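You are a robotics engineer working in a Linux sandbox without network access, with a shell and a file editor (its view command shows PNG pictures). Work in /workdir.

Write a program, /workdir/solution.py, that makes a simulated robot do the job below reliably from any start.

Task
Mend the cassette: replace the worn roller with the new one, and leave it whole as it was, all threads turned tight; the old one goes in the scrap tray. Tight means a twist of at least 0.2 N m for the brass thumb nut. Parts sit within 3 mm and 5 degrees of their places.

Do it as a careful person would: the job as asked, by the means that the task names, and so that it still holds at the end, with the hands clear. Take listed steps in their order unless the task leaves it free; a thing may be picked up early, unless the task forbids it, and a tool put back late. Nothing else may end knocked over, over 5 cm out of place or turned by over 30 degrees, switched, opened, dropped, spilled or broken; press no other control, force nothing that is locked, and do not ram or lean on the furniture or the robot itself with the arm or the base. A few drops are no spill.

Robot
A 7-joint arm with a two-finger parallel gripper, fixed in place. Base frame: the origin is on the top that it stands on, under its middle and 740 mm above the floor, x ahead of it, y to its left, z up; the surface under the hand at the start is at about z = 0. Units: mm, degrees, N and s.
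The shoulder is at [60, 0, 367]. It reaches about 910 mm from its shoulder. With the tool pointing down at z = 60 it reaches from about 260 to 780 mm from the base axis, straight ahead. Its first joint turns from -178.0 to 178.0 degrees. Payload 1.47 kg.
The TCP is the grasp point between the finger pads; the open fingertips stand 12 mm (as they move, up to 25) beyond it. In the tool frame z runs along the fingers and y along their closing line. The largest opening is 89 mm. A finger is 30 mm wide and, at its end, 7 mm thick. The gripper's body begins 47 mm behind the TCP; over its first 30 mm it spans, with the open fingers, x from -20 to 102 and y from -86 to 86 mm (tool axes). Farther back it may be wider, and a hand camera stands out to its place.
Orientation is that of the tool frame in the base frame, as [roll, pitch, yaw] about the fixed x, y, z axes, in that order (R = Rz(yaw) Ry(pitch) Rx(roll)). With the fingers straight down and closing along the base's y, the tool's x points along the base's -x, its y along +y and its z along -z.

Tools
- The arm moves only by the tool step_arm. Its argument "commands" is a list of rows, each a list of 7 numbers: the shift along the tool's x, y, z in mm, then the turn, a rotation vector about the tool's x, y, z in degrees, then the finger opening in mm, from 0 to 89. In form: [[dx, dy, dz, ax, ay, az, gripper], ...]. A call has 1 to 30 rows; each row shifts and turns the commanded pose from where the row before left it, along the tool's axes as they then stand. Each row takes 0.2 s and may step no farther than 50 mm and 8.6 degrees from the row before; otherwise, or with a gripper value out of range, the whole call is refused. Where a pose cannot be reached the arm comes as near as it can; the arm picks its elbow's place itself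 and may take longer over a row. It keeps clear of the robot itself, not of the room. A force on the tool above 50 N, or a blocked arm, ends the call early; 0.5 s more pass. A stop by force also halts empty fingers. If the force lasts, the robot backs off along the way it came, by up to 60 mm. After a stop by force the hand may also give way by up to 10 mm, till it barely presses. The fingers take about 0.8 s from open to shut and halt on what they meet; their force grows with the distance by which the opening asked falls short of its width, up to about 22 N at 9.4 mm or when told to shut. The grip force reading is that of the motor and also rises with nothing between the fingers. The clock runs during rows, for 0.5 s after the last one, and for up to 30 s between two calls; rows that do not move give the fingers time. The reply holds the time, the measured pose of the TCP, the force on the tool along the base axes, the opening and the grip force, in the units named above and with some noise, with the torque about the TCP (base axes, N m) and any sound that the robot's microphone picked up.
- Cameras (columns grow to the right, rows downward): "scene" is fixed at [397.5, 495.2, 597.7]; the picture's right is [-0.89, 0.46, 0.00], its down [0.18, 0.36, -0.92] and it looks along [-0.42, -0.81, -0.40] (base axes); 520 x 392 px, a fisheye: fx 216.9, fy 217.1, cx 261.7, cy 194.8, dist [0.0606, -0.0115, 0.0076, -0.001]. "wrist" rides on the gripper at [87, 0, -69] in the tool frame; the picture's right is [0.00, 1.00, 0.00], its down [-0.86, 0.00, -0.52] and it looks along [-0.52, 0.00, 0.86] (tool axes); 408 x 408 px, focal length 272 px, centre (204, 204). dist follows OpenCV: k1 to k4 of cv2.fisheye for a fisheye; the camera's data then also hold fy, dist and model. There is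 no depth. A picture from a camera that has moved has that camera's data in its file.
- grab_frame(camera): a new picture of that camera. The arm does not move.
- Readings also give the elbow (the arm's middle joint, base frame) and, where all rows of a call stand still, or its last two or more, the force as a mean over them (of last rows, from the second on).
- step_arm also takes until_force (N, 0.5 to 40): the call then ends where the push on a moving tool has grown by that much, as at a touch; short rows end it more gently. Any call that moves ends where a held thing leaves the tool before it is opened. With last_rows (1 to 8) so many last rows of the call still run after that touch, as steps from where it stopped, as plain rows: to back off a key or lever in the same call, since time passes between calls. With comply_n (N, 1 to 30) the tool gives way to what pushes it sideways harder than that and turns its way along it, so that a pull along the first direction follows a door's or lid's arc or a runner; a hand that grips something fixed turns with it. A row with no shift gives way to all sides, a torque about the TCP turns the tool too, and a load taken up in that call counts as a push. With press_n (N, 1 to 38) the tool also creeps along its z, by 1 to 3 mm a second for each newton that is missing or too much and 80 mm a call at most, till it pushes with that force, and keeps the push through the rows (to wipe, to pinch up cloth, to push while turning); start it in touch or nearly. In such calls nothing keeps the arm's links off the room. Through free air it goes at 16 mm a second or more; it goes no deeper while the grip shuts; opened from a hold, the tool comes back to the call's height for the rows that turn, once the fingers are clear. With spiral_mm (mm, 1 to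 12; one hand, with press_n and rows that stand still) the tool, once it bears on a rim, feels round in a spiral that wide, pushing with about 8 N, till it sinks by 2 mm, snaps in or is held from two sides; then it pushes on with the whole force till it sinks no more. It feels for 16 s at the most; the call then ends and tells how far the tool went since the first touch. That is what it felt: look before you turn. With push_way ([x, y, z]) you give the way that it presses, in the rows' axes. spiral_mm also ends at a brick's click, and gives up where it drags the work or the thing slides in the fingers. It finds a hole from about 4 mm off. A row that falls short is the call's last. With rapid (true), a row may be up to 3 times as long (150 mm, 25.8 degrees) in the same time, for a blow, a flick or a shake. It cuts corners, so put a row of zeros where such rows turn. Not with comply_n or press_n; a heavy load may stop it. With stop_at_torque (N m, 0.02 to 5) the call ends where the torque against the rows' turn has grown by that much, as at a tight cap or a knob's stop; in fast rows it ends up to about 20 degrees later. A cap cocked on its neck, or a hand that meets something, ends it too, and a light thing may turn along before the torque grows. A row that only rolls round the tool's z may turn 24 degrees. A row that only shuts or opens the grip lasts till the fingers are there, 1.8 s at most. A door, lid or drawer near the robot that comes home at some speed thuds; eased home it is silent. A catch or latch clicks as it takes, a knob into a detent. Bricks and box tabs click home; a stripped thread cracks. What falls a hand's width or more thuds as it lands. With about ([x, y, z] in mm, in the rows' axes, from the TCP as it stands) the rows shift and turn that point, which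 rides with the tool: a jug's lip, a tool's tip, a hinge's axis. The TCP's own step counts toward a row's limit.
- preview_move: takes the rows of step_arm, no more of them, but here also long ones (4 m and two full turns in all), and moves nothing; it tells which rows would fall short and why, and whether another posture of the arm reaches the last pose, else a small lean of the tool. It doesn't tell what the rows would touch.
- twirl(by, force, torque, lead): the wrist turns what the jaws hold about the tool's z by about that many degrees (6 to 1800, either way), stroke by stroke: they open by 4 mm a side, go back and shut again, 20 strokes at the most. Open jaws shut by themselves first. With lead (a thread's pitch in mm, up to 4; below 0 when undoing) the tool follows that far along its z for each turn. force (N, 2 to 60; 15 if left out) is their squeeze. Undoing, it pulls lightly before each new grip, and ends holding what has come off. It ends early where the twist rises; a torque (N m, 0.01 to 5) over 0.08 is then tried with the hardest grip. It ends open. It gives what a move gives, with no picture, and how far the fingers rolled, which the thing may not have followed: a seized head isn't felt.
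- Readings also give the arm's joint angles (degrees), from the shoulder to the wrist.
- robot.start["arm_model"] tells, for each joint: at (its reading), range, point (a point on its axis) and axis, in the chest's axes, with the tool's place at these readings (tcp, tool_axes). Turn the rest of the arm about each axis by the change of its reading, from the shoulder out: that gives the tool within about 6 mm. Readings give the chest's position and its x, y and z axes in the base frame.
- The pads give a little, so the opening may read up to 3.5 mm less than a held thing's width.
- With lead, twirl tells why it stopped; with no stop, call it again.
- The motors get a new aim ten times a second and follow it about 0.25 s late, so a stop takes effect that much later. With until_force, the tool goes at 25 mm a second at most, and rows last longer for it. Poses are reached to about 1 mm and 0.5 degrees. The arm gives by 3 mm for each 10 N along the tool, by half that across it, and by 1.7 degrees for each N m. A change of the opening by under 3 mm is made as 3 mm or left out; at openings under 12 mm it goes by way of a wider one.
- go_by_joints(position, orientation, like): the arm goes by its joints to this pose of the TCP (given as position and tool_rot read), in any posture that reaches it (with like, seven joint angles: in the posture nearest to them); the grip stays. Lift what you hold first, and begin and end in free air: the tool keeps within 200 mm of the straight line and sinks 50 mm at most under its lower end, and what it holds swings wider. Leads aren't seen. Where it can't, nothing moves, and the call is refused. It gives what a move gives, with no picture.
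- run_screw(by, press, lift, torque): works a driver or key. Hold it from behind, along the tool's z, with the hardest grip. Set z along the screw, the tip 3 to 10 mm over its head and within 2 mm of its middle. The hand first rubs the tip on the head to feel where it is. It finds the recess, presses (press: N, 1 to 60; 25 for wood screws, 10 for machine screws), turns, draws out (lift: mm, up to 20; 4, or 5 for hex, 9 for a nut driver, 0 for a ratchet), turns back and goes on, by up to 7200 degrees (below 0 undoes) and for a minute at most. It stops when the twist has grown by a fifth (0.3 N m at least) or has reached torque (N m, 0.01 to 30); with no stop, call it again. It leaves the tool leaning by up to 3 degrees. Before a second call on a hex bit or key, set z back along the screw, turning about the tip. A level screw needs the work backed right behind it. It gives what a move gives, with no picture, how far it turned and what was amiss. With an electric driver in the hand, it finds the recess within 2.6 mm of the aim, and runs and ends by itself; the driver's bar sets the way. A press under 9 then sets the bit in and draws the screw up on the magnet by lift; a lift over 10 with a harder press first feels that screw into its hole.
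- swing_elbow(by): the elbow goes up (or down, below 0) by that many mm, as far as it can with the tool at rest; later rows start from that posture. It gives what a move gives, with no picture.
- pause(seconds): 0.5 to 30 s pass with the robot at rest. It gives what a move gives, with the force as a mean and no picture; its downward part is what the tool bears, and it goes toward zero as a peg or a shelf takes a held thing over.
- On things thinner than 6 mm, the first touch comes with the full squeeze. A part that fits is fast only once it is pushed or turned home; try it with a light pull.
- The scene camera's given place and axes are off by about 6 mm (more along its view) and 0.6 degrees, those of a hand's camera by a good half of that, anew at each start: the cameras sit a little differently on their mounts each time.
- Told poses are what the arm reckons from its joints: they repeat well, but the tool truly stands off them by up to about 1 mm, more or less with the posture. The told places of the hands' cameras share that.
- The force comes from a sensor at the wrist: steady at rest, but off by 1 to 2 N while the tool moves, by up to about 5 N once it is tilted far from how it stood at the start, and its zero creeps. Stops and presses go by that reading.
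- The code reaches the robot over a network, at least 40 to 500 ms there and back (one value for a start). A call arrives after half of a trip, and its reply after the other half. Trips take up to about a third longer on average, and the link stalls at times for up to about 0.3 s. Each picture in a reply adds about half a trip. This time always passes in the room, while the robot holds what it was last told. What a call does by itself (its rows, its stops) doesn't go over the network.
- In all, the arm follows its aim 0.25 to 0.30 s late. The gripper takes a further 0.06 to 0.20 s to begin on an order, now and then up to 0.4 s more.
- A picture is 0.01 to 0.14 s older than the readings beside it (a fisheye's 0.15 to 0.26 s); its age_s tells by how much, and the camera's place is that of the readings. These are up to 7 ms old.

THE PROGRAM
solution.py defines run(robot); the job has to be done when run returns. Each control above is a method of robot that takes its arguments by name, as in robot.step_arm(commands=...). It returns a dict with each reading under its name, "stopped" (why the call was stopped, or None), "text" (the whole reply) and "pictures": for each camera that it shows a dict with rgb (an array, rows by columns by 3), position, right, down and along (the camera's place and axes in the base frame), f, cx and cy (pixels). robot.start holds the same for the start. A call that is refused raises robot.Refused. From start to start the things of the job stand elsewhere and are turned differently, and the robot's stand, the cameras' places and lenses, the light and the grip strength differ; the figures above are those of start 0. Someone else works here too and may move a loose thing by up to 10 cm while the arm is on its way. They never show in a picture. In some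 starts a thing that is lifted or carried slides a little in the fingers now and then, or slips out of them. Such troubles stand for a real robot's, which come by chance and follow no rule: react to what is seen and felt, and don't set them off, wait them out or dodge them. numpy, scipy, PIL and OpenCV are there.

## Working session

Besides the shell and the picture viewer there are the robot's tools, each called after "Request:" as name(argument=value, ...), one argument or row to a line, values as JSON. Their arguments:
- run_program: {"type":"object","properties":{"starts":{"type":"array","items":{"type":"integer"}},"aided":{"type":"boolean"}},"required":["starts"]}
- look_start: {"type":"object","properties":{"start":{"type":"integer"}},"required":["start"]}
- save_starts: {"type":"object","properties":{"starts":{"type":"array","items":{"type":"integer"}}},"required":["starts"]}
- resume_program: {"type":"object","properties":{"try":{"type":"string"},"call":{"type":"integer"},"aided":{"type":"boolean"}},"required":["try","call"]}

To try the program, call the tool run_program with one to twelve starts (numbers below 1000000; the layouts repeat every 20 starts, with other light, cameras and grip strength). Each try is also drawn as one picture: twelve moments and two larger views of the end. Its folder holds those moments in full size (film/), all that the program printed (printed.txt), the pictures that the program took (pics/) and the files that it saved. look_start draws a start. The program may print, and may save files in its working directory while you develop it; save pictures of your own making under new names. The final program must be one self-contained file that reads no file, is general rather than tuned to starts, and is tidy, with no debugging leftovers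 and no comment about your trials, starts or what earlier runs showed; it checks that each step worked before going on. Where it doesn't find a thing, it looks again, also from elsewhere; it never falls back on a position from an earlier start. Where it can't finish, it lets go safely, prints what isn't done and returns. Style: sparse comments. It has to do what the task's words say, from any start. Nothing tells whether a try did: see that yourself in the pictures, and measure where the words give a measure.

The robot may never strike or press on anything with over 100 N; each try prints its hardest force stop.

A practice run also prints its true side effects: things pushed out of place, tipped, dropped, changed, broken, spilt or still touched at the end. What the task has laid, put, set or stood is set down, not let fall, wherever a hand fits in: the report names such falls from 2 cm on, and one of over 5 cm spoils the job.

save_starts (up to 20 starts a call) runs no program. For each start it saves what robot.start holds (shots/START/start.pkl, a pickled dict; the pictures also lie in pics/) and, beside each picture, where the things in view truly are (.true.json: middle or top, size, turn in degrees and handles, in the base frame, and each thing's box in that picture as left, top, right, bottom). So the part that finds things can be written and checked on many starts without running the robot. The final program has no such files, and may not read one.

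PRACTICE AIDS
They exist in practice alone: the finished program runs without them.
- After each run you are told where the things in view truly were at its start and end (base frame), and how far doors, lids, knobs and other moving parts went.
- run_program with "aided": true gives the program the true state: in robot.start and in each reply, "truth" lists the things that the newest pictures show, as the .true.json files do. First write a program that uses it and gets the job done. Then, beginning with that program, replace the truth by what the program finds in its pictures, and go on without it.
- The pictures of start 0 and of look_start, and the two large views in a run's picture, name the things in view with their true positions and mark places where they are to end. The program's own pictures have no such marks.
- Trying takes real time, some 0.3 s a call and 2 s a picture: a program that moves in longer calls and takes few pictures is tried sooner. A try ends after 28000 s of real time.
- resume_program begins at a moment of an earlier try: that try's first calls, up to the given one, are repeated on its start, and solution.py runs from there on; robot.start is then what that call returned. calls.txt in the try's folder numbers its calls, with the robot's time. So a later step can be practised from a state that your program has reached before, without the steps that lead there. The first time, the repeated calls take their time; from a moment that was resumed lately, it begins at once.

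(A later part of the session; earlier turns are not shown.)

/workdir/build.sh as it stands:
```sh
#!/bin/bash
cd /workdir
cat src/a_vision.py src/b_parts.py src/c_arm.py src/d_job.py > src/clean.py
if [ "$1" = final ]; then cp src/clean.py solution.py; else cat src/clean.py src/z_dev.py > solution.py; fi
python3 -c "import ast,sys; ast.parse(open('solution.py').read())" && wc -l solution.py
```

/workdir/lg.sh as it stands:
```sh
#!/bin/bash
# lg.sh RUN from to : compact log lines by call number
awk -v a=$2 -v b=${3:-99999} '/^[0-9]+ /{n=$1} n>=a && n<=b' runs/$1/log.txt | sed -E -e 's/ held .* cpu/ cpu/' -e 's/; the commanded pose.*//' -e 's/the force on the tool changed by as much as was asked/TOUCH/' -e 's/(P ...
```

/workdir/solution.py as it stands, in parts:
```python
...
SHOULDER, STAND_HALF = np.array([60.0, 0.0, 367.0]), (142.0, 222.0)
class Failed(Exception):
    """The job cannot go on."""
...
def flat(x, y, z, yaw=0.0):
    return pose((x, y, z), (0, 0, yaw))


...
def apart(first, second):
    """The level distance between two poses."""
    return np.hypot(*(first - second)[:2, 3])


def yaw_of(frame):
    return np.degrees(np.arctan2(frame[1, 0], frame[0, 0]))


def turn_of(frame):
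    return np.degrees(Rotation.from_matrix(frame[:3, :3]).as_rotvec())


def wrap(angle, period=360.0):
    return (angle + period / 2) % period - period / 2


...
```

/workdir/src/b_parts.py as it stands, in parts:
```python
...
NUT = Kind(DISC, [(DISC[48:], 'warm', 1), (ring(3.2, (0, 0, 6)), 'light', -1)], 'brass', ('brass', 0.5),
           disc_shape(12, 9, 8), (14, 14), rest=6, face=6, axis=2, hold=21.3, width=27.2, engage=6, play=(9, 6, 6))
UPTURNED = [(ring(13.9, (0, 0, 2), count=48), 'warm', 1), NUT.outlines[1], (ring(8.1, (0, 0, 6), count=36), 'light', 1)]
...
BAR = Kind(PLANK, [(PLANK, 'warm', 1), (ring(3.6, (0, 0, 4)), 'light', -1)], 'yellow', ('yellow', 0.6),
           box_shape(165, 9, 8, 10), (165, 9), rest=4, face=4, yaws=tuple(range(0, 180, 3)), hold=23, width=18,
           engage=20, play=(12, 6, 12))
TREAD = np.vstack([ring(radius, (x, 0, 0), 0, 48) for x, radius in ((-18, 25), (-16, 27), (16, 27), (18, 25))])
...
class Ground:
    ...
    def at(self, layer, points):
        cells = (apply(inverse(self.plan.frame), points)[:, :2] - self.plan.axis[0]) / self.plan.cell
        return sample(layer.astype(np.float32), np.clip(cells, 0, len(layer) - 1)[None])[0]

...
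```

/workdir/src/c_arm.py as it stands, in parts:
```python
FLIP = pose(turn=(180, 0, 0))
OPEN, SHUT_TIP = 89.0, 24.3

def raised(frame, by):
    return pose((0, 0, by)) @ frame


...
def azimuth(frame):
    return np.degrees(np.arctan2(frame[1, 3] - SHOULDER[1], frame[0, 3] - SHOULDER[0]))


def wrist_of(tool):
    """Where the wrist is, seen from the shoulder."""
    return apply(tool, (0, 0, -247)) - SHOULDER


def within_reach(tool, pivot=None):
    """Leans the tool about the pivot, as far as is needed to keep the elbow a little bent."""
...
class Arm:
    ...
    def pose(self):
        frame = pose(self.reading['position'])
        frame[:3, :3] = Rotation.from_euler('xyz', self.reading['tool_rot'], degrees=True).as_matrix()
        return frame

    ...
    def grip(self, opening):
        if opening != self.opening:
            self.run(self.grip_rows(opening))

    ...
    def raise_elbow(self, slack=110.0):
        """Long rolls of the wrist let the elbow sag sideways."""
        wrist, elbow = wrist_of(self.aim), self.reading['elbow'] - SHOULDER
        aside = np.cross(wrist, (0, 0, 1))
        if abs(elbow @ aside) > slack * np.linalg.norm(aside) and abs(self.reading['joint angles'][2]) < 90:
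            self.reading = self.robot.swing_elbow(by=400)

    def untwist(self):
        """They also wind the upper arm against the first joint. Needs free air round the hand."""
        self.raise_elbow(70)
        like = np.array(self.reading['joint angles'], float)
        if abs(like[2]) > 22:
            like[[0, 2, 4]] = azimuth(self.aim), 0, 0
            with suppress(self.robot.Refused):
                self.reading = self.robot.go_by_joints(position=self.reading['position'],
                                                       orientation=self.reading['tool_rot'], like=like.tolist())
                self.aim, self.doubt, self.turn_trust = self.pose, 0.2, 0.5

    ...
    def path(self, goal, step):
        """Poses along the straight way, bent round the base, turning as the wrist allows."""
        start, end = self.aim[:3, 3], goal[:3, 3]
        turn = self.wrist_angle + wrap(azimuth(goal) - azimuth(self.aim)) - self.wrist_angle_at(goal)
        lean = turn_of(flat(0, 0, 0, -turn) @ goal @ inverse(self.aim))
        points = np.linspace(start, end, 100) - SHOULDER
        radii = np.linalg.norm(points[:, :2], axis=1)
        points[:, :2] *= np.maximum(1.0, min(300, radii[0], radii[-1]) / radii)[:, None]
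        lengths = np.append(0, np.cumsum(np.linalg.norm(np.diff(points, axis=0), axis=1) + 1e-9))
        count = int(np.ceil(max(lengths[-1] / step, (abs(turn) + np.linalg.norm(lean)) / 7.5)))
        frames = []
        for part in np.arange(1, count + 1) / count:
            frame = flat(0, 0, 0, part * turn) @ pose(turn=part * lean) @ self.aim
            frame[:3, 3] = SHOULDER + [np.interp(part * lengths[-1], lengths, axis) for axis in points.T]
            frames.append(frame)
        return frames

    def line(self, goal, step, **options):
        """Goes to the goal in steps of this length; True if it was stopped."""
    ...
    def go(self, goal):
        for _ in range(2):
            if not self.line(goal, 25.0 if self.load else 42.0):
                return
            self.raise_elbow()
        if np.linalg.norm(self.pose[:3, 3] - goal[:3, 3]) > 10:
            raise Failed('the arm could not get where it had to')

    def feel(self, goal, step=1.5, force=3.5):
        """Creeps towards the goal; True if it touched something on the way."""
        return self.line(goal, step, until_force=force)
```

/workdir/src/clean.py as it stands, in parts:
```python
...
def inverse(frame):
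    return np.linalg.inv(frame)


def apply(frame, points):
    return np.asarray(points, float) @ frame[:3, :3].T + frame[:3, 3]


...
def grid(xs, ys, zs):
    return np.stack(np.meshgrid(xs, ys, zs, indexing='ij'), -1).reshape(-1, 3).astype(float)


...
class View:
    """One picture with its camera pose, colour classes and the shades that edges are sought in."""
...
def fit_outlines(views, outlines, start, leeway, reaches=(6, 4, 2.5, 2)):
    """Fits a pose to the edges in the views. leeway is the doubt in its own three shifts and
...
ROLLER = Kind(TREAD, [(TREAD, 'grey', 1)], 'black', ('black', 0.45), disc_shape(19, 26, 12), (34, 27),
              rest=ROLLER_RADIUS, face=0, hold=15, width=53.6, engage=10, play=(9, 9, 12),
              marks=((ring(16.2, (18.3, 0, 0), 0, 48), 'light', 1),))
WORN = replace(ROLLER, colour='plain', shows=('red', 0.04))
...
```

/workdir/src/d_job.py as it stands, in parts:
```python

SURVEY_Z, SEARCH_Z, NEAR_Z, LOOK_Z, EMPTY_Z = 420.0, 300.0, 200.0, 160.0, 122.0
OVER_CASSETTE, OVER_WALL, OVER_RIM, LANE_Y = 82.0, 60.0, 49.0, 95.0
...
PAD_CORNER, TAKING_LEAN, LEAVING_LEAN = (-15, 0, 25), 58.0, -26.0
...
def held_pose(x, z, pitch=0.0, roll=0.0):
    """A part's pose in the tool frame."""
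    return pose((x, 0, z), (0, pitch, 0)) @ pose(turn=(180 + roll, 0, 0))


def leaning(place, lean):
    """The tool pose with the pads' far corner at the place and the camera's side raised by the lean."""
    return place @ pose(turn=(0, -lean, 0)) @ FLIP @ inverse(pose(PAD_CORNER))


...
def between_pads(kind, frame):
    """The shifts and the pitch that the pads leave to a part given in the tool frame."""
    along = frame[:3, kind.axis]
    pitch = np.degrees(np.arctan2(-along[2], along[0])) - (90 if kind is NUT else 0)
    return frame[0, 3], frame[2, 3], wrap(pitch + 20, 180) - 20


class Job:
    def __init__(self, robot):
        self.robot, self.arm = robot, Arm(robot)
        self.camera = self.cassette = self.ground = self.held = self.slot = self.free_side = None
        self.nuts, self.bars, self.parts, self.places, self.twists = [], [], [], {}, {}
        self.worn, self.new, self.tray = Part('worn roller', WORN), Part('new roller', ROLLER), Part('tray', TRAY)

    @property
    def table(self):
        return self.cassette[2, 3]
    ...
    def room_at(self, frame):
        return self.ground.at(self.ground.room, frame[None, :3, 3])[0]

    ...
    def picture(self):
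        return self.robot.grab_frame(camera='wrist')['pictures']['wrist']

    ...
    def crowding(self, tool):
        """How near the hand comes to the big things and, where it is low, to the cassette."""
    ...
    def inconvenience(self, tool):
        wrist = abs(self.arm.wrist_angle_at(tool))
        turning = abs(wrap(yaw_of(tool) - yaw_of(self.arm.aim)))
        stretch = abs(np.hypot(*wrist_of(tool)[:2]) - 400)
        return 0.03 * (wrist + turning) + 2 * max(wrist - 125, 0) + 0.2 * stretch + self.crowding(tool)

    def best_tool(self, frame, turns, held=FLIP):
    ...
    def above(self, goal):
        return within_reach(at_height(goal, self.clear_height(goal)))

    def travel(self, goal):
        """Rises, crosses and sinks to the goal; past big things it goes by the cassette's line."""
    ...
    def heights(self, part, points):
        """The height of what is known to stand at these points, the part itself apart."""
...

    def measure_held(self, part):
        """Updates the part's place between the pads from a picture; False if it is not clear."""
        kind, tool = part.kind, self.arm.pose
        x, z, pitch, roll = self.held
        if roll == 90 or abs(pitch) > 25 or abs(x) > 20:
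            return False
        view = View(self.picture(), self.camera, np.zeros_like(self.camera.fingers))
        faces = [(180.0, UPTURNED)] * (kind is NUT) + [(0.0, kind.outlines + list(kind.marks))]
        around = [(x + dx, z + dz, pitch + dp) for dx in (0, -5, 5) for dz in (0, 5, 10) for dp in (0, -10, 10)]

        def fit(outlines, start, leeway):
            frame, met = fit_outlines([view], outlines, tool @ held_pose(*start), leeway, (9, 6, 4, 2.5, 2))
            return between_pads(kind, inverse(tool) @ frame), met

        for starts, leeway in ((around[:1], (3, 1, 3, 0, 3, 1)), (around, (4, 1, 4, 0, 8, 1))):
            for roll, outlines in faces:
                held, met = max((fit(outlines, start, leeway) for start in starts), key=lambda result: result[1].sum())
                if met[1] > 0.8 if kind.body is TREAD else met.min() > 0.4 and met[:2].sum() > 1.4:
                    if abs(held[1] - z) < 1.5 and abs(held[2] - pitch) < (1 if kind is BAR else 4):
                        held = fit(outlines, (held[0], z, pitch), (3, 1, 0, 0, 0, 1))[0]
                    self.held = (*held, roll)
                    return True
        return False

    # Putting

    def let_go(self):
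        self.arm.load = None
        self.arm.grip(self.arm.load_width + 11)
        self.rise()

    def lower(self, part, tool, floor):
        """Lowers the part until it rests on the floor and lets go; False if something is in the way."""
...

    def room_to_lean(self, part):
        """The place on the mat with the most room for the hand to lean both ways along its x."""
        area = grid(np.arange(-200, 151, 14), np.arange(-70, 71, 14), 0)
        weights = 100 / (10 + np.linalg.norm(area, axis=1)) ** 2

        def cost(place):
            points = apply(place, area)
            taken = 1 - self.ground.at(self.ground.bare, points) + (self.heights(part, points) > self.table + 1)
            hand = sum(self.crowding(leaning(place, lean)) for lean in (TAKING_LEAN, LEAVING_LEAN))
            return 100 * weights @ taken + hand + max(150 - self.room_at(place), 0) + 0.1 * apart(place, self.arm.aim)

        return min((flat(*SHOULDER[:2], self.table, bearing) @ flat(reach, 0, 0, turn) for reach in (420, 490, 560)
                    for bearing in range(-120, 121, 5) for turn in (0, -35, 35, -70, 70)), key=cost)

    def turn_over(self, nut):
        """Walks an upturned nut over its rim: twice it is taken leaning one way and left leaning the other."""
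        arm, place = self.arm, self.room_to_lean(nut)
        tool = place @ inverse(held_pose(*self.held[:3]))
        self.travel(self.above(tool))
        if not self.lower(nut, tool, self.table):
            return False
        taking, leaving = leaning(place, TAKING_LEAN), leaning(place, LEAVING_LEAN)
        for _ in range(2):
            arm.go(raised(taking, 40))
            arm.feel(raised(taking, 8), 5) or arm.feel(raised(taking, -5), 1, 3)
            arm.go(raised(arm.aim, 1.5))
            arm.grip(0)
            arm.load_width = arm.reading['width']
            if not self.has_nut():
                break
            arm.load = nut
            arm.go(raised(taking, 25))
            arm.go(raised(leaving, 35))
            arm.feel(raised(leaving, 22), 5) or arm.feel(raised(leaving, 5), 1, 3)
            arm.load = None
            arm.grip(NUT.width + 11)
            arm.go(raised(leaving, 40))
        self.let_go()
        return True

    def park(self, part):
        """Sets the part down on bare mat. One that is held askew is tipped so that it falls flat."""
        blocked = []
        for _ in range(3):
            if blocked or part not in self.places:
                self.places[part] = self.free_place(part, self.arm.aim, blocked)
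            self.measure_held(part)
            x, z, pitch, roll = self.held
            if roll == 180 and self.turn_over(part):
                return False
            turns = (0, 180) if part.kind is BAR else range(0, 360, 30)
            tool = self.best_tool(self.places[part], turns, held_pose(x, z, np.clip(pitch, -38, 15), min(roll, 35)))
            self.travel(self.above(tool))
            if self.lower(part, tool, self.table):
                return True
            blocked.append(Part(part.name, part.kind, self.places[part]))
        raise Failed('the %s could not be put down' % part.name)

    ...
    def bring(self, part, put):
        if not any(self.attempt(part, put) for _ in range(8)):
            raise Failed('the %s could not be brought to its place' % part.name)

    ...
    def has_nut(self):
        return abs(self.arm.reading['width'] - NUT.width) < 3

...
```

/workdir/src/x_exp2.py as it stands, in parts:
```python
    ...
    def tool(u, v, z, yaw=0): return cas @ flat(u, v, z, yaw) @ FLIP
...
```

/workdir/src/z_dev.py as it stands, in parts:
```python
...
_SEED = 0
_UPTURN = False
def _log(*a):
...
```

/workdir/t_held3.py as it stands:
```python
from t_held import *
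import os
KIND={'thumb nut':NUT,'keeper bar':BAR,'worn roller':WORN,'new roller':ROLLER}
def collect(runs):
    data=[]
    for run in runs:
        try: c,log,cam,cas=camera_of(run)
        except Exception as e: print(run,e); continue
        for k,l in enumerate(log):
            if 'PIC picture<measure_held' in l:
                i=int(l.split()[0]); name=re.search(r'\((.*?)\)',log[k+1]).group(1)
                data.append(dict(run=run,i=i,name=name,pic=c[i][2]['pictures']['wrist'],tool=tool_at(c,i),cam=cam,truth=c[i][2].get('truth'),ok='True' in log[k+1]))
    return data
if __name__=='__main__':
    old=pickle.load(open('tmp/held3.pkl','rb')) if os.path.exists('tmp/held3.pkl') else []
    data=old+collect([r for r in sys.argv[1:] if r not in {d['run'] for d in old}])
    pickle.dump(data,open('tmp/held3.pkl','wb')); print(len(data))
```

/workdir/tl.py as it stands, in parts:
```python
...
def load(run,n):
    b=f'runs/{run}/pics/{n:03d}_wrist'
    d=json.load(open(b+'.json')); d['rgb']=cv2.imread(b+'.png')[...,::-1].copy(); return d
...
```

```bash
cd /workdir && python3 t_held3.py 020_start2 020_start5 020_start6 && cat > t_h6.py <<'EOF'
from t_held3 import *
data=pickle.load(open('tmp/held3.pkl','rb'))
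KEY={'thumb nut':'brass','keeper bar':'keeper','worn roller':'worn','new roller':'roller'}
from collections import defaultdict
S=defaultdict(list)
for d in data:
    kind=KIND[d['name']]; tool=d['tool']
    T=[t for t in d['truth'] or [] if t['name'].startswith(KEY[d['name']]) and 'stand' not in t['name'] and np.linalg.norm(np.array(t['centre'])-tool[:3,3])<45]
    if not T: continue
    t=T[0]; q=apply(inverse(tool),t['centre'])-(0,0,kind.hold)
    S[d['name']].append(q)
    if abs(q[2])>1.9 or abs(q[0])>2.5 or (kind is not ROLLER and kind is not WORN and min(t['tilt'],abs(180-t['tilt']))>3): print(d['run'],d['i'],d['name'],q.round(1),t['tilt'],round(np.degrees(np.arccos(-tool[2,2]))))
for k,v in S.items(): print(k,len(v),np.median(v,0),np.std(v,0))
EOF
python3 t_h6.py
```

```text
339
014_start2 230 new roller [-2.4 -0.1  2. ] 79 0
014_start2 231 new roller [-2.4 -0.1  2. ] 79 0
014_start6 88 thumb nut [-0.2 -0.2 -6.1] 0 0
016_start10 152 worn roller [-18.8  -0.8   9.9] 27 4
016_start10 159 worn roller [-20.5  -2.4  13.4] 29 1
018_start5 158 thumb nut [-0.1 -0.2  0.2] 175 5
018_start5 472 thumb nut [-1.3 -0.6  0.5] 173 7
018_start6 202 keeper bar [-1.8  0.2  2.8] 0 0
018_start6 206 keeper bar [-1.2  0.3  2.1] 0 0
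018_start6 210 keeper bar [-1.6  0.2  2.3] 0 0
018_start6 326 thumb nut [ 0.3 -0.5  0. ] 173 7
018_start6 347 thumb nut [-2.  -0.2  0.2] 171 9
018_start6 368 thumb nut [-1.7 -0.6  0.3] 172 8
018_start6 408 thumb nut [-2.3  0.3  4.1] 180 0
018_start6 411 thumb nut [-2.4  0.   4.5] 171 9
018_start6 456 thumb nut [-1.9 -0.7 -0.3] 172 8
020_start5 403 thumb nut [ 0.3 -0.2 -0.7] 176 4
thumb nut 167 [-0.52 -0.1   0.2 ] [0.82 0.37 0.83]
keeper bar 98 [-0.36  0.08  0.55] [0.63 0.49 0.63]
worn roller 24 [-0.21  0.06  0.95] [5.52 0.63 3.14]
new roller 41 [-0.2  -0.12  0.8 ] [0.89 0.39 0.55]
```

```bash
cd /workdir && python3 - <<'EOF'
def sub(path, old, new):
    s=open(path).read()
    assert s.count(old)==1, (path, old)
    open(path,'w').write(s.replace(old,new))
D='src/d_job.py'; C='src/c_arm.py'; B='src/b_parts.py'
s=open(D).read()
a=s.index('    def measure_held(self, part):'); b=s.index('    # Putting')
s=s[:a]+'''    def measure_held(self, part):
        """Updates the part's place between the pads from a picture; False if it is not clear."""
        x, z, pitch, roll = self.held
        if roll == 90 or abs(pitch) > 25 or abs(x) > 20:
            return False
        view = View(self.picture(), self.camera, np.zeros_like(self.camera.fingers))
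        held = fit_held(part.kind, view, self.arm.pose, x, z, pitch)
        self.held = held or self.held
        return held is not None

'''+s[b:]
open(D,'w').write(s)
sub(D,'''class Job:
''','''def fit_held(kind, view, tool, x, z, pitch):
    """A held part's shifts, pitch and roll, or None. One view hardly tells distance, so the part is
    first taken not to have moved, then to have slid along the fingers, and only then to be anywhere."""
    faces = [(180.0, UPTURNED)] * (kind is NUT) + [(0.0, kind.outlines + list(kind.marks))]
    guesses = [([(0, 0, 0)], (3, 1, 0, 0, 3 * (kind is BAR), 1), 2.4),
               (grid(0, (-4, 4, 8), 0), (0, 1, 4, 0, 3, 1), 2.4),
               (grid((0, -5, 5), (0, 5, 10), (0, -10, 10)), (4, 1, 4, 0, 8, 1), 20)]
    for changes, leeway, limit in guesses:
        for roll, outlines in faces:
            starts = [tool @ held_pose(*np.add((x, z, pitch), change)) for change in changes]
            frame, met = max((fit_outlines([view], outlines, start, leeway, (9, 6, 4, 2.5, 2)) for start in starts),
                             key=lambda fit: fit[1].sum())
            held = between_pads(kind, inverse(tool) @ frame)
            clear = met[1] > 0.8 if kind.body is TREAD else met.min() > 0.4 and met[:2].sum() > 1.4
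            if clear and abs(held[0] - x) < limit:
                return *held[:2], held[2] if abs(held[2] - pitch) > (1.2 if kind is BAR else 4) else pitch, roll
    return None


class Job:
''')
EOF
./build.sh && cat > t_h7.py <<'EOF'
from t_held3 import *
data=pickle.load(open('tmp/held3.pkl','rb'))
KEY={'thumb nut':'brass','keeper bar':'keeper','worn roller':'worn','new roller':'roller'}
from collections import defaultdict
S=defaultdict(list)
for d in data:
    kind=KIND[d['name']]; tool=d['tool']
    T=[t for t in d['truth'] or [] if t['name'].startswith(KEY[d['name']]) and 'stand' not in t['name'] and np.linalg.norm(np.array(t['centre'])-tool[:3,3])<45]
    if not T: continue
    t=T[0]; q=apply(inverse(tool),t['centre'])
    view=View(d['pic'],d['cam'],np.zeros_like(d['cam'].fingers))
    h=fit_held(kind,view,tool,0,kind.hold,0)
    if h is None: print(d['run'],d['i'],d['name'],'NONE',q.round(1),t['tilt']); continue
    e=np.array([h[0]-q[0],h[1]-q[2],h[2]]); S[d['name']].append(e)
    if abs(e[0])>1.4 or abs(h[1]-kind.hold)>.3 or h[2] or (kind is NUT and abs(h[3]-t['tilt'])>90): print(d['run'],d['i'],d['name'],np.array(h),q.round(1),t['tilt'])
for k,v in S.items(): print(k,len(v),np.median(v,0),np.std(v,0))
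EOF
python3 t_h7.py
```

```text
1554 solution.py
013_start12 144 worn roller [ 0.   14.49  0.    0.  ] [-0.7  0.1 14.5] 0
013_start19 127 keeper bar [-1.7  23.    1.37  0.  ] [-0.4 -0.3 22. ] 0
014_start0 143 worn roller [ 0.   15.69  0.    0.  ] [-0.3  0.3 16.4] 6
014_start10 143 worn roller [-1.54 18.05  0.    0.  ] [-0.8 -0.5 15.6] 2
014_start10 160 new roller [-0.   15.62 -6.74  0.  ] [-0.2  0.9 16. ] 83
014_start10 161 new roller [ 1.01 15.24 -6.02  0.  ] [-0.2  0.9 16. ] 83
014_start12 144 worn roller [-1.13 16.88  0.    0.  ] [-0.4  0.5 16.6] 1
014_start12 251 new roller [-1.3 16.1  0.   0. ] [-1.5  0.1 16.1] 79
014_start15 163 new roller [ 0.   15.2   4.41  0.  ] [ 0.1  0.4 14.7] 88
014_start15 164 new roller [ 0.   14.99  4.17  0.  ] [ 0.1 -0.6 14.7] 88
014_start15 280 keeper bar [-0.64 23.    1.34  0.  ] [ 0.5  0.6 22.4] 0
014_start15 281 keeper bar [-0.94 23.    1.4   0.  ] [-0.5  0.6 22.4] 0
014_start19 143 worn roller [-0.   15.98  0.    0.  ] [ 0.9  0.  15.4] 0
014_start2 230 new roller [-0.77 15.    0.    0.  ] [-2.4 -0.1 17. ] 79
014_start2 231 new roller [-0.72 15.    0.    0.  ] [-2.4 -0.1 17. ] 79
014_start2 247 new roller [ 0.31 15.    0.    0.  ] [-1.4 -0.2 16.5] 79
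014_start6 88 thumb nut [ 0.   14.73  0.    0.  ] [-0.2 -0.2 15.2] 0
016_start10 68 thumb nut [-0.8 21.3  0.   0. ] [ 0.6 -0.3 20.9] 0
016_start10 147 worn roller [-0.   16.02  0.    0.  ] [-0.5  0.  16.2] 0
016_start10 152 worn roller NONE [-18.8  -0.8  24.9] 27
016_start10 159 worn roller NONE [-20.5  -2.4  28.4] 29
016_start2 143 worn roller [ 0.   16.69  0.    0.  ] [ 0.4  0.5 15.9] 1
016_start6 128 keeper bar [-1.24 23.    1.37  0.  ] [-1.1 -0.3 23.2] 0
018_start5 158 thumb nut [ -1.54  21.3    0.   180.  ] [-0.1 -0.2 21.5] 175
018_start5 279 keeper bar [ 0.53 23.    1.57  0.  ] [ 1.3  0.4 23.1] 0
018_start5 397 thumb nut [  0.   18.2   0.  180. ] [-1.6  0.5 21.4] 180
018_start5 399 thumb nut [  0.    18.23   0.   180.  ] [-1.5 -0.2 21.3] 180
018_start5 401 thumb nut [ -0.    18.14   0.   180.  ] [-1.4 -0.6 21.5] 180
018_start5 467 thumb nut [  0.    18.71   0.   180.  ] [-2.2  0.2 21.6] 180
018_start6 134 keeper bar [ 0.09 23.    0.    0.  ] [-1.6  0.4 24.2] 0
018_start6 157 worn roller [-1.05 15.    0.    0.  ] [ 0.6  0.1 13.8] 1
018_start6 202 keeper bar [ 0.42 23.    0.    0.  ] [-1.8  0.2 25.8] 0
018_start6 206 keeper bar [ 0.5 23.   0.   0. ] [-1.2  0.3 25.1] 0
018_start6 210 keeper bar [ 0.35 23.    0.    0.  ] [-1.6  0.2 25.3] 0
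018_start6 226 keeper bar [-1.05 23.    1.28  0.  ] [-0.7  0.3 22.6] 0
018_start6 321 thumb nut [ -1.05  21.3    0.   180.  ] [ 0.7 -0.2 20.8] 179
018_start6 343 thumb nut [  0.    18.95   0.   180.  ] [-1.9  0.3 21.7] 180
018_start6 345 thumb nut [ -0.    18.49   0.   180.  ] [-2.4 -0.1 21.3] 180
018_start6 347 thumb nut [ -0.    18.57   0.   180.  ] [-2.  -0.2 21.5] 171
018_start6 364 thumb nut [ -0.    18.32   0.   180.  ] [-2.3 -0.4 21.3] 180
018_start6 366 thumb nut [  0.   18.5   0.  180. ] [-1.8 -0.3 21.6] 180
018_start6 368 thumb nut [ -0.   18.6   0.  180. ] [-1.7 -0.6 21.6] 172
018_start6 385 thumb nut [  0.    18.26   0.   180.  ] [-2.1 -0.5 21. ] 180
018_start6 387 thumb nut [  0.    18.41   0.   180.  ] [-2.1  0.1 20.9] 180
018_start6 389 thumb nut [  0.    18.83   0.   180.  ] [-2.2 -0.5 21.4] 180
018_start6 406 thumb nut [  0.    18.58   0.   180.  ] [-2.1  0.  21.2] 180
018_start6 408 thumb nut [  1.41  21.3    0.   180.  ] [-2.3  0.3 25.4] 180
018_start6 411 thumb nut [  2.   21.3   0.  180. ] [-2.4  0.  25.8] 171
018_start6 451 thumb nut [  0.   18.5   0.  180. ] [-2.4 -1.2 21.7] 180
018_start6 453 thumb nut [  0.    18.82   0.   180.  ] [-2.1  0.  22. ] 180
018_start6 456 thumb nut [  0.    18.78   0.   180.  ] [-1.9 -0.7 21. ] 172
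018_start10 152 worn roller [ 0.   15.68  0.    0.  ] [-0.7 -0.7 16.5] 1
018_start10 158 worn roller [-2.61 18.76  0.    0.  ] [-1.6 -0.5 16.5] 1
018_start10 180 new roller [ 0.   15.41 -6.3   0.  ] [-1.1 -0.2 16.1] 82
018_start10 229 thumb nut [ 0.   19.05  0.    0.  ] [-1.7 -0.5 21.2] 1
018_start10 237 thumb nut [-1.65 21.3   0.    0.  ] [ 0.1  0.4 21.3] 1
018_start10 241 thumb nut [-2.04 21.3   0.    0.  ] [-0.6  0.2 20.3] 1
018_start2 148 worn roller [ 0.   15.82  0.    0.  ] [-0.3 -0.3 16. ] 2
020_start5 70 thumb nut [-1.66 21.3   0.    0.  ] [-0.1 -0.2 22.1] 0
020_start5 116 thumb nut [-1.5 21.3  0.   0. ] [-0.   0.  21.1] 0
020_start5 209 keeper bar [-0.9  23.    1.72  0.  ] [ 0.7  0.8 22.7] 0
020_start5 213 keeper bar [ 0.11 23.    1.7   0.  ] [ 1.2  0.4 23.3] 0
020_start5 217 keeper bar [-0.72 23.    1.38  0.  ] [ 0.9  0.5 23.1] 0
020_start5 261 thumb nut [-1.45 21.3   0.    0.  ] [-0.   0.6 21.2] 0
020_start5 403 thumb nut [ -2.05  21.3    0.   180.  ] [ 0.3 -0.2 20.6] 176
020_start5 424 thumb nut [  0.    18.55   0.   180.  ] [-1.1  0.4 21.5] 180
020_start5 425 thumb nut [  0.    18.64   0.   180.  ] [-1.1  0.4 21.5] 180
020_start5 427 thumb nut [  0.    18.87   0.   180.  ] [-1.1 -0.5 21.2] 180
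020_start5 449 thumb nut [ -2.39  21.3    0.   180.  ] [-0.2 -0.2 20.6] 180
020_start5 450 thumb nut [ -2.28  21.3    0.   180.  ] [-0.2 -0.2 21.6] 180
020_start5 452 thumb nut [  0.    18.68   0.   180.  ] [-1.9 -0.3 21.4] 180
020_start5 473 thumb nut [  0.    18.58   0.   180.  ] [-0.8  0.2 21.1] 180
020_start5 474 thumb nut [  0.   18.7   0.  180. ] [-0.8  0.2 21.1] 180
020_start5 476 thumb nut [  0.    18.42   0.   180.  ] [-1.5  0.8 21.1] 180
020_start6 215 keeper bar [-0.59 23.    1.22  0.  ] [-0.2 -0.2 24. ] 0
020_start6 320 keeper bar [-1.27 23.    1.54  0.  ] [-0.3 -0.3 23.3] 0
020_start6 409 thumb nut [ -0.    18.19   0.   180.  ] [-2.   0.4 21.2] 180
020_start6 410 thumb nut [ -0.    18.28   0.   180.  ] [-2.   0.4 21.2] 180
020_start6 412 thumb nut [  0.    18.16   0.   180.  ] [-2.  -0.4 21.4] 180
020_start6 482 thumb nut [ -1.43  21.3    0.   180.  ] [ 0.1 -0.2 20.5] 180
020_start6 581 thumb nut [ 0.   18.88  0.    0.  ] [-1.4 -0.5 21.5] 2
020_start6 601 thumb nut [-0.   18.96  0.    0.  ] [-0.7 -0.4 21.7] 0
020_start6 609 thumb nut [-1.95 21.3   0.    0.  ] [-0.5 -0.2 21.1] 0
020_start6 620 thumb nut [-0.   18.75  0.    0.  ] [-1.3 -0.6 20.8] 1
thumb nut 167 [-0.35 -0.5   0.  ] [1.16 1.14 0.  ]
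keeper bar 98 [-0.08 -0.55  0.  ] [0.71 0.63 0.46]
worn roller 22 [ 0.17 -0.25  0.  ] [0.61 0.99 0.  ]
new roller 41 [ 0.08 -0.6   0.  ] [0.7  0.56 1.95]
```

```bash
cd /workdir && W=170 ./lg.sh 020_start6 414 434; W=170 ./lg.sh 020_start6 165 172
```

```text
414 t792 feel<lower<turn_over<park 17 [457.5, 143.5, 27.0] [-179.9, -0.1, -15.1] F [-0.2, -0.2, 0.5] M 0.02 w 26.6 27.1 j [22, 31, -1, 136, 4, 12, 31] stopped in row 11: 
415 t793 grip<let_go<lower<turn_over<park 1 [457.5, 143.5, 27.0] [-179.9, -0.1, -15.1] F [-0.35, -0.19, 0.59] M 0.02 w 37.4 0.1 j [22, 31, -1, 136, 4, 12, 31] 
416 t794 go<rise<let_go<lower<turn_over<park 3 [456.7, 142.3, 122.0] [-179.8, -0.2, -15.1] F [-0.6, -0.2, 0.3] M 0.02 w 37.4 0.0 j [24, 13, -4, 139, 2, 26, 33] 
  ## lower (thumb nut) -> True cpu 0.0
417 t798 go<turn_over<park 8 [442.7, 147.0, 65.8] [180.0, -58.0, -15.0] F [-0.3, -0.5, 0.6] M 0.09 w 37.4 0.1 j [112, 76, -46, 154, 22, -27, 86] 
418 t800 feel<turn_over<park 7 [442.3, 146.7, 33.9] [180.0, -58.0, -15.0] F [-0.1, -0.6, 0.5] M 0.09 w 37.4 0.0 j [111, 81, -42, 150, 25, -27, 88] 
419 t803 feel<turn_over<park 13 [442.4, 146.8, 25.7] [180.0, -58.0, -15.0] F [-0.4, -0.2, 0.9] M 0.07 w 37.4 0.6 j [110, 83, -41, 149, 25, -27, 89] stopped in row 12: TOU
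420 t803 go<turn_over<park 1 [442.4, 146.6, 26.9] [180.0, -58.0, -14.9] F [-0.3, -0.4, 0.5] M 0.07 w 37.4 0.0 j [110, 82, -42, 149, 25, -27, 88] 
421 t805 grip<turn_over<park 1 [442.5, 146.7, 28.0] [180.0, -58.0, -15.0] F [-0.26, -0.34, 0.68] M 0.06 w 26.6 28.5 j [110, 82, -42, 150, 25, -27, 88] 
422 t806 go<turn_over<park 1 [442.2, 147.0, 52.2] [180.0, -58.0, -15.0] F [-0.1, -0.4, -0.3] M 0.06 w 26.6 27.5 j [111, 78, -44, 153, 24, -27, 86] 
423 t809 go<turn_over<park 12 [478.2, 137.6, 51.2] [-179.8, 26.2, -14.8] F [-0.5, 0.0, 0.2] M 0.01 w 26.6 28.0 j [-7, 41, 21, 110, -2, 53, 29] 
424 t810 feel<turn_over<park 3 [478.5, 137.0, 38.0] [-179.9, 26.0, -14.8] F [-0.1, -0.2, 0.1] M 0.01 w 26.6 27.8 j [-6, 43, 20, 110, -3, 51, 29] 
425 t813 feel<turn_over<park 17 [478.1, 137.1, 29.2] [-179.9, 26.1, -14.8] F [-0.7, -0.4, 0.8] M 0.0 w 26.6 28.2 j [-6, 44, 20, 109, -3, 51, 29] stopped in row 12: TOUCH
426 t814 grip<turn_over<park 1 [478.1, 137.1, 29.1] [-179.9, 26.1, -14.8] F [-0.54, -0.36, 0.55] M 0.0 w 38.1 0.0 j [-6, 44, 20, 109, -3, 51, 29] 
427 t815 go<turn_over<park 1 [477.7, 137.4, 56.6] [-179.8, 26.0, -14.8] F [-0.4, -0.2, 0.4] M 0.0 w 37.7 0.1 j [-7, 40, 21, 111, -2, 53, 28] 
428 t818 go<turn_over<park 12 [442.4, 147.6, 67.3] [-179.6, -57.9, -15.3] F [-0.2, -0.1, 0.7] M 0.03 w 37.7 0.1 j [113, 77, -48, 155, 17, -27, 90] 
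429 t820 feel<turn_over<park 7 [441.8, 147.5, 34.7] [-179.9, -57.8, -15.1] F [-0.1, -0.3, 0.5] M 0.05 w 37.7 0.0 j [112, 82, -44, 151, 20, -27, 92] 
430 t823 feel<turn_over<park 14 [441.4, 147.3, 25.8] [-179.9, -57.8, -15.0] F [-0.6, -0.1, 1.2] M 0.06 w 37.7 0.1 j [112, 83, -43, 150, 21, -26, 93] stopped in row 12: TO
431 t824 go<turn_over<park 1 [441.2, 147.2, 26.8] [-179.9, -57.8, -15.1] F [-0.3, -0.4, 0.6] M 0.06 w 38.1 0.1 j [112, 83, -43, 150, 21, -26, 93] 
432 t825 grip<turn_over<park 1 [441.4, 147.1, 27.8] [-179.9, -57.8, -15.1] F [-0.32, -0.3, 0.64] M 0.04 w 0.0 22.8 j [112, 83, -43, 150, 21, -26, 93] 
433 t827 grip<let_go<turn_over<park 1 [441.4, 147.1, 27.8] [-179.9, -57.8, -15.1] F [-0.32, -0.25, 0.6] M 0.05 w 10.7 0.0 j [112, 83, -43, 150, 21, -26, 93] 
434 t828 go<rise<let_go<turn_over<park 3 [441.4, 147.4, 123.3] [-179.9, -57.7, -15.0] F [-0.3, -0.4, 0.7] M 0.07 w 10.7 0.0 j [111, 61, -49, 159, 36, -27, 62] 
  ## turn_over (thumb nut) -> True cpu 0.5
  ## attempt (thumb nut) -> False cpu 0.9
165 t336 feel<turn_over<park 13 [442.0, 139.2, 25.6] [180.0, -58.1, 20.2] F [-0.1, -0.4, 0.3] M 0.05 w 38.5 0.0 j [-40, 94, 39, 147, -14, -85, -68] stopped in row 12: TOU
166 t337 go<turn_over<park 1 [441.7, 139.2, 27.5] [-179.9, -58.1, 20.1] F [-0.2, -0.3, 0.0] M 0.03 w 38.5 0.0 j [-40, 94, 40, 147, -14, -85, -68] 
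167 t339 grip<turn_over<park 1 [441.7, 139.3, 27.6] [-179.8, -58.1, 20.1] F [-0.19, -0.26, -0.09] M 0.05 w 26.6 27.7 j [-40, 94, 40, 147, -14, -85, -68] 
168 t340 go<turn_over<park 1 [442.4, 139.2, 52.0] [-179.9, -58.0, 20.2] F [-0.4, -0.6, -0.4] M 0.06 w 26.6 27.6 j [-41, 90, 43, 151, -10, -86, -68] 
169 t343 go<turn_over<park 12 [476.6, 152.4, 51.7] [-179.8, 25.9, 20.3] F [0.0, -0.4, -0.5] M -0.02 w 26.6 27.3 j [-2, 91, 67, 54, 115, -93, -151] 
170 t344 feel<turn_over<park 3 [477.8, 152.0, 38.3] [-180.0, 25.7, 20.2] F [-0.2, -0.5, -0.4] M -0.01 w 26.6 28.2 j [0, 92, 66, 51, 114, -92, -152] 
171 t346 feel<turn_over<park 17 [477.7, 152.2, 31.6] [-179.9, 25.8, 20.2] F [-0.4, -0.1, 0.5] M -0.01 w 26.6 27.6 j [0, 93, 66, 50, 114, -92, -153] stopped in row 10: TOU
172 t348 grip<turn_over<park 1 [477.7, 152.1, 31.6] [-179.9, 25.8, 20.2] F [-0.18, -0.31, 0.13] M 0.0 w 38.1 0.1 j [0, 93, 66, 50, 114, -92, -153] 
```

```bash
cd /workdir && python3 - <<'EOF'
def sub(path, old, new):
    s=open(path).read()
    assert s.count(old)==1, (path, old)
    open(path,'w').write(s.replace(old,new))
D='src/d_job.py'; C='src/c_arm.py'; B='src/b_parts.py'
sub(D,'''    guesses = [([(0, 0, 0)], (3, 1, 0, 0, 3 * (kind is BAR), 1), 2.4),
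               (grid(0, (-4, 4, 8), 0), (0, 1, 4, 0, 3, 1), 2.4),
               (grid((0, -5, 5), (0, 5, 10), (0, -10, 10)), (4, 1, 4, 0, 8, 1), 20)]''',
'''    guesses = [([(0, 0, 0)], (3, 1, 0, 0, 3 * (kind is BAR), 1), 3),
               (grid(0, (-4, 4, 8), 0), (0, 1, 4, 0, 3, 1), 3),
               (grid((0, -5, 5), (0, 5, 10), (0, -10, 10)), (4, 1, 4, 0, 8, 1), 20)]''')
sub(D,"if clear and abs(held[0] - x) < limit:","if clear and -1.3 * limit < held[0] - x < 0.7 * limit:")
sub(D,"> (1.2 if kind is BAR else 4) else","> (2.2 if kind is BAR else 8) else")
sub(C,'''        self.raise_elbow(70)
        like = np.array(self.reading['joint angles'], float)
        if abs(like[2]) > 22:
            like[[0, 2, 4]] = azimuth(self.aim), 0, 0
            with suppress(self.robot.Refused):
''','''        self.raise_elbow(70)
        _, shoulder, twist, elbow, forearm, wrist, _ = self.reading['joint angles']
        if abs(twist) > 22 or abs(forearm) > 90:
            if abs(twist) > 50 or abs(forearm) > 50 or wrist < 0:
                self.go(within_reach(flat(*self.aim[:2, 3], HIGH_Z, yaw_of(self.aim)) @ FLIP))
            like = [azimuth(self.aim), shoulder, 0, elbow, 0, abs(wrist), wrap(azimuth(self.aim) - yaw_of(self.aim))]
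            with suppress(self.robot.Refused):
''')
sub(C,"like=like.tolist())","like=np.array(like).tolist())")
sub(C,"OPEN, SHUT_TIP = 89.0, 24.3","OPEN, SHUT_TIP, HIGH_Z = 89.0, 24.3, 420.0")
sub(C,'''        lean = turn_of(flat(0, 0, 0, -turn) @ goal @ inverse(self.aim))
''','''        axis = np.cross(self.aim[:3, 2], goal[:3, 2]) + 1e-12
        lean = axis / np.linalg.norm(axis) * np.degrees(np.arctan2(np.linalg.norm(axis), self.aim[:3, 2] @ goal[:3, 2]))
        roll = wrap(yaw_of(inverse(pose(turn=lean) @ self.aim) @ goal) + turn) - turn
''')
sub(C,"(abs(turn) + np.linalg.norm(lean)) / 7.5","np.hypot(roll, np.linalg.norm(lean)) / 7.5")
sub(C,"frame = flat(0, 0, 0, part * turn) @ pose(turn=part * lean) @ self.aim","frame = pose(turn=part * lean) @ self.aim @ flat(0, 0, 0, part * roll)")
s=open(D).read().replace("SURVEY_Z, SEARCH_Z, NEAR_Z, LOOK_Z, EMPTY_Z = 420.0, 300.0,","SEARCH_Z, NEAR_Z, LOOK_Z, EMPTY_Z = 300.0,").replace('SURVEY_Z','HIGH_Z'); open(D,'w').write(s)
sub(D,'''        return 0.03 * (wrist + turning) + 2 * max(wrist - 125, 0) + 0.2 * stretch + self.crowding(tool)
''','''        outward = max(flat(0, 0, 0, azimuth(tool))[:3, 0] @ tool[:3, 2], 0)
        return (0.03 * (wrist + turning) + 2 * max(wrist - 125, 0) + 0.2 * stretch + 120 * outward
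                + self.crowding(tool))
''')
s=open(D).read()
a=s.index('    def room_to_lean'); b=s.index('    def park')
s=s[:a]+'''    def room_to_lean(self, part):
        """The place on the mat with the most room for the hand to lean both ways along its x."""
        area = grid(np.arange(-200, 151, 14), np.arange(-70, 71, 14), 0)
        weights = (100 / (10 + np.linalg.norm(area, axis=1))) ** 2

        def cost(place):
            points = apply(place, area)
            taken = 1 - self.ground.at(self.ground.bare, points) + (self.heights(part, points) > self.table + 1)
            taking, leaving = leaning(place, TAKING_LEAN), leaning(place, LEAVING_LEAN)
            wrist = pose(SHOULDER + wrist_of(taking))
            cramped = (max(370 - apart(wrist, pose(SHOULDER)), 0) + max(110 - self.room_at(wrist), 0)
                       + max(150 - self.room_at(place), 0) + self.crowding(taking) + self.crowding(leaving))
            used = sum(apart(place, before) < 50 for before in self.walked)
            return weights @ taken + cramped + 20 * used + 0.1 * apart(place, self.arm.aim)

        return min((flat(*SHOULDER[:2], self.table, bearing) @ flat(reach, 0, 0, turn) for reach in (420, 490, 560)
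                    for bearing in range(-120, 121, 5) for turn in range(-90, 91, 30)), key=cost)

    def turn_over(self, nut):
        """Walks an upturned nut over its rim: twice it is taken leaning one way and left leaning the other."""
        arm, place = self.arm, self.room_to_lean(nut)
        self.walked.append(place)
        tool = place @ inverse(held_pose(*self.held[:3]))
        self.travel(self.above(tool))
        if not self.lower(nut, tool, self.table):
            return False
        taking, leaving = leaning(place, TAKING_LEAN), leaning(place, LEAVING_LEAN)
        for _ in range(2):
            arm.feel(raised(leaning(place, 0), 9), 5, 6)
            arm.line(raised(taking, 9), 5)
            arm.feel(raised(taking, -5), 1, 3)
            arm.go(raised(arm.aim, 1.5))
            arm.grip(0)
            if not self.has_nut():
                break
            arm.load = nut
            arm.go(raised(taking, 25))
            arm.go(raised(leaving, 30))
            arm.feel(raised(leaving, 5), 1, 3)
            arm.load = None
            arm.grip(NUT.width + 7)
            arm.go(raised(arm.aim, 6))
        self.let_go()
        return True

'''+s[b:]
s=s.replace("self.places, self.twists = [], [], [], {}, {}","self.walked, self.places, self.twists = [], [], [], [], {}, {}")
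s=s.replace("for _ in range(8)):\n            raise Failed('the %s could not be brought","for _ in range(12)):\n            raise Failed('the %s could not be brought")
open(D,'w').write(s)
EOF
./build.sh && python3 t_h7.py | grep -v roller && sed -i 's/^_UPTURN = False/_UPTURN = True/' solution.py
```

```text
1565 solution.py
014_start6 88 thumb nut [ 0.   14.73  0.    0.  ] [-0.2 -0.2 15.2] 0
016_start10 68 thumb nut [-0.8 21.3  0.   0. ] [ 0.6 -0.3 20.9] 0
018_start5 158 thumb nut [ -1.54  21.3    0.   180.  ] [-0.1 -0.2 21.5] 175
018_start5 401 thumb nut [ -3.   21.3   0.  180. ] [-1.4 -0.6 21.5] 180
018_start6 134 keeper bar [ 0.09 23.    0.    0.  ] [-1.6  0.4 24.2] 0
018_start6 202 keeper bar [ 0.42 23.    0.    0.  ] [-1.8  0.2 25.8] 0
018_start6 206 keeper bar [ 0.5 23.   0.   0. ] [-1.2  0.3 25.1] 0
018_start6 210 keeper bar [ 0.35 23.    0.    0.  ] [-1.6  0.2 25.3] 0
018_start6 321 thumb nut [ -1.05  21.3    0.   180.  ] [ 0.7 -0.2 20.8] 179
018_start6 408 thumb nut [  1.41  21.3    0.   180.  ] [-2.3  0.3 25.4] 180
018_start6 411 thumb nut [  2.   21.3   0.  180. ] [-2.4  0.  25.8] 171
018_start10 237 thumb nut [-1.65 21.3   0.    0.  ] [ 0.1  0.4 21.3] 1
018_start10 241 thumb nut [-2.04 21.3   0.    0.  ] [-0.6  0.2 20.3] 1
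020_start5 70 thumb nut [-1.66 21.3   0.    0.  ] [-0.1 -0.2 22.1] 0
020_start5 116 thumb nut [-1.5 21.3  0.   0. ] [-0.   0.  21.1] 0
020_start5 209 keeper bar [-0.9 23.   0.   0. ] [ 0.7  0.8 22.7] 0
020_start5 217 keeper bar [-0.72 23.    0.    0.  ] [ 0.9  0.5 23.1] 0
020_start5 261 thumb nut [-1.45 21.3   0.    0.  ] [-0.   0.6 21.2] 0
020_start5 403 thumb nut [ -2.05  21.3    0.   180.  ] [ 0.3 -0.2 20.6] 176
020_start5 424 thumb nut [ -2.76  21.3    0.   180.  ] [-1.1  0.4 21.5] 180
020_start5 425 thumb nut [ -2.68  21.3    0.   180.  ] [-1.1  0.4 21.5] 180
020_start5 449 thumb nut [ -2.39  21.3    0.   180.  ] [-0.2 -0.2 20.6] 180
020_start5 450 thumb nut [ -2.28  21.3    0.   180.  ] [-0.2 -0.2 21.6] 180
020_start5 473 thumb nut [ -2.77  21.3    0.   180.  ] [-0.8  0.2 21.1] 180
020_start5 474 thumb nut [ -2.67  21.3    0.   180.  ] [-0.8  0.2 21.1] 180
020_start6 482 thumb nut [ -1.43  21.3    0.   180.  ] [ 0.1 -0.2 20.5] 180
020_start6 601 thumb nut [-2.57 21.3   0.    0.  ] [-0.7 -0.4 21.7] 0
020_start6 609 thumb nut [-1.95 21.3   0.    0.  ] [-0.5 -0.2 21.1] 0
020_start6 620 thumb nut [-2.74 21.3   0.    0.  ] [-1.3 -0.6 20.8] 1
thumb nut 167 [-0.69 -0.27  0.  ] [0.81 0.67 0.  ]
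keeper bar 98 [-0.08 -0.55  0.  ] [0.71 0.63 0.  ]
```

Request:
run_program(
  starts=[5,0,12,15],
  aided=true,
)

```text
start 5: the program ran to its end; ended at 958 s after 441 calls; force stops 0; side effects: none; picture: runs/021_start5/film.png
truly, at the start (base frame, mm): roller middle [280.0, 480.0, 44.0], turned -90.0 degrees; roller middle [280.0, 400.0, 44.0], turned -90.0 degrees; roller middle [380.0, 356.0, 27.0], turned 173.0 degrees; roller middle [280.0, 200.0, 44.0], turned -90.0 degrees; keeper bar middle [248.0, 340.0, 54.0], turned -90.0 degrees; keeper bar middle [312.0, 340.0, 54.0], turned -90.0 degrees; brass thumb nut middle [248.0, 340.0, 64.0], turned -90.0 degrees; brass thumb nut middle [312.0, 340.0, 64.0], turned -90.0 degrees; worn roller middle [280.0, 280.0, 44.0], turned -90.0 degrees; scrap tray top [260.0, 640.0, 4.0], turned -90.0 degrees
truly, at the end (base frame, mm): roller middle [280.0, 480.0, 44.0], turned -90.0 degrees; roller middle [280.0, 400.0, 44.0], turned -90.0 degrees; roller middle [280.0, 281.0, 44.0], turned -90.0 degrees; roller middle [280.0, 200.0, 44.0], turned -90.0 degrees; keeper bar middle [248.0, 340.0, 54.0], turned -90.0 degrees; keeper bar middle [311.0, 340.0, 54.0], turned -90.0 degrees; brass thumb nut middle [248.0, 340.0, 64.0], turned -123.0 degrees; brass thumb nut middle [312.0, 340.0, 64.0], turned 29.0 degrees; worn roller middle [258.0, 639.0, 31.0], turned -90.0 degrees; scrap tray top [260.0, 640.0, 4.0], turned -90.0 degrees; scrap tray middle [260.0, 640.0, 20.0], turned -90.0 degrees; leaflet middle [580.0, 364.0, 133.0], turned -88.0 degrees; roller stand middle [240.0, 50.0, 20.0], turned -90.0 degrees
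Done. Twists: 0.31 and 0.31 N m.

start 0: the program ran to its end; ended at 1137 s after 681 calls; force stops 0; side effects: none; picture: runs/021_start0/film.png
truly, at the start (base frame, mm): roller middle [608.0, 212.0, 44.0], turned -135.0 degrees; roller middle [552.0, 155.0, 44.0], turned -135.0 degrees; roller middle [497.0, -184.0, 27.0], turned -41.0 degrees; roller middle [410.0, 14.0, 44.0], turned -135.0 degrees; keeper bar middle [487.0, 136.0, 54.0], turned -135.0 degrees; keeper bar middle [532.0, 90.0, 54.0], turned -135.0 degrees; brass thumb nut middle [487.0, 136.0, 64.0], turned -135.0 degrees; brass thumb nut middle [532.0, 90.0, 64.0], turned -135.0 degrees; worn roller middle [467.0, 71.0, 44.0], turned -135.0 degrees; scrap tray top [707.0, 339.0, 4.0], turned -135.0 degrees
truly, at the end (base frame, mm): roller middle [608.0, 212.0, 44.0], turned -135.0 degrees; roller middle [552.0, 155.0, 44.0], turned -135.0 degrees; roller middle [467.0, 71.0, 44.0], turned -135.0 degrees; roller middle [410.0, 14.0, 44.0], turned -135.0 degrees; keeper bar middle [487.0, 136.0, 54.0], turned -135.0 degrees; keeper bar middle [532.0, 90.0, 54.0], turned -135.0 degrees; brass thumb nut middle [487.0, 136.0, 64.0], turned -138.0 degrees; brass thumb nut middle [532.0, 90.0, 64.0], turned -75.0 degrees; worn roller middle [709.0, 339.0, 31.0], turned -135.0 degrees; leaflet middle [755.0, -5.0, 133.0], turned -140.0 degrees; scrap tray middle [708.0, 339.0, 20.0], turned -135.0 degrees; roller stand middle [276.0, -64.0, 20.0], turned -135.0 degrees
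Done. Twists: 0.31 and 0.31 N m.

start 12: the program ran to its end; ended at 664 s after 309 calls; force stops 0; side effects: none; picture: runs/021_start12/film.png
truly, at the start (base frame, mm): roller middle [330.0, 330.0, 44.0], turned -90.0 degrees; roller middle [330.0, 250.0, 44.0], turned -90.0 degrees; roller middle [280.0, -207.0, 27.0], turned 51.0 degrees; roller middle [330.0, 50.0, 44.0], turned -90.0 degrees; keeper bar middle [298.0, 190.0, 54.0], turned -90.0 degrees; keeper bar middle [362.0, 190.0, 54.0], turned -90.0 degrees; brass thumb nut middle [298.0, 190.0, 64.0], turned -90.0 degrees; brass thumb nut middle [362.0, 190.0, 64.0], turned -90.0 degrees; worn roller middle [330.0, 130.0, 44.0], turned -90.0 degrees; scrap tray top [310.0, 490.0, 4.0], turned -90.0 degrees; scrap tray middle [310.0, 490.0, 20.0], turned -90.0 degrees; leaflet middle [581.0, 186.0, 133.0], turned -79.0 degrees
truly, at the end (base frame, mm): roller middle [330.0, 330.0, 44.0], turned -90.0 degrees; roller middle [331.0, 250.0, 44.0], turned -90.0 degrees; roller middle [331.0, 131.0, 44.0], turned -90.0 degrees; roller middle [330.0, 50.0, 44.0], turned -90.0 degrees; keeper bar middle [90.0, 504.0, 4.0], turned -90.0 degrees; keeper bar middle [362.0, 190.0, 54.0], turned -90.0 degrees; brass thumb nut middle [430.0, -201.0, 6.0], turned 15.0 degrees; brass thumb nut middle [145.0, 371.0, 6.0], turned -28.0 degrees; worn roller middle [308.0, 488.0, 31.0], turned -90.0 degrees; scrap tray top [310.0, 491.0, 4.0], turned -90.0 degrees; scrap tray middle [310.0, 491.0, 20.0], turned -90.0 degrees
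Stopped: the keeper bar could not be put down. Not done: put back the keeper bars; screw on the thumb nuts; check the cassette.

start 15: the program ran to its end; ended at 888 s after 448 calls; force stops 0; side effects: none; picture: runs/021_start15/film.png
truly, at the start (base frame, mm): roller middle [320.0, 280.0, 44.0], turned 0.0 degrees; roller middle [400.0, 280.0, 44.0], turned 0.0 degrees; roller middle [716.0, 365.0, 27.0], turned 7.0 degrees; roller middle [600.0, 280.0, 44.0], turned 0.0 degrees; keeper bar middle [460.0, 248.0, 54.0], turned 0.0 degrees; keeper bar middle [460.0, 312.0, 54.0], turned 0.0 degrees; brass thumb nut middle [460.0, 248.0, 64.0], turned 0.0 degrees; brass thumb nut middle [460.0, 312.0, 64.0], turned 0.0 degrees; worn roller middle [520.0, 280.0, 44.0], turned 0.0 degrees; scrap tray top [160.0, 260.0, 4.0], turned 0.0 degrees; scrap tray middle [160.0, 260.0, 20.0], turned 0.0 degrees
truly, at the end (base frame, mm): roller middle [320.0, 280.0, 44.0], turned 0.0 degrees; roller middle [400.0, 280.0, 44.0], turned 0.0 degrees; roller middle [520.0, 280.0, 44.0], turned -180.0 degrees; roller middle [600.0, 280.0, 44.0], turned 0.0 degrees; keeper bar middle [461.0, 248.0, 54.0], turned 0.0 degrees; keeper bar middle [461.0, 312.0, 54.0], turned 0.0 degrees; brass thumb nut middle [460.0, 248.0, 64.0], turned -31.0 degrees; brass thumb nut middle [460.0, 312.0, 64.0], turned -106.0 degrees; worn roller middle [161.0, 261.0, 31.0], turned 0.0 degrees; scrap tray top [160.0, 260.0, 4.0], turned 0.0 degrees; leaflet middle [575.0, 536.0, 133.0], turned 7.0 degrees; roller stand middle [750.0, 240.0, 20.0], turned 0.0 degrees; scrap tray middle [160.0, 260.0, 20.0], turned 0.0 degrees
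Done. Twists: 0.32 and 0.35 N m.
```

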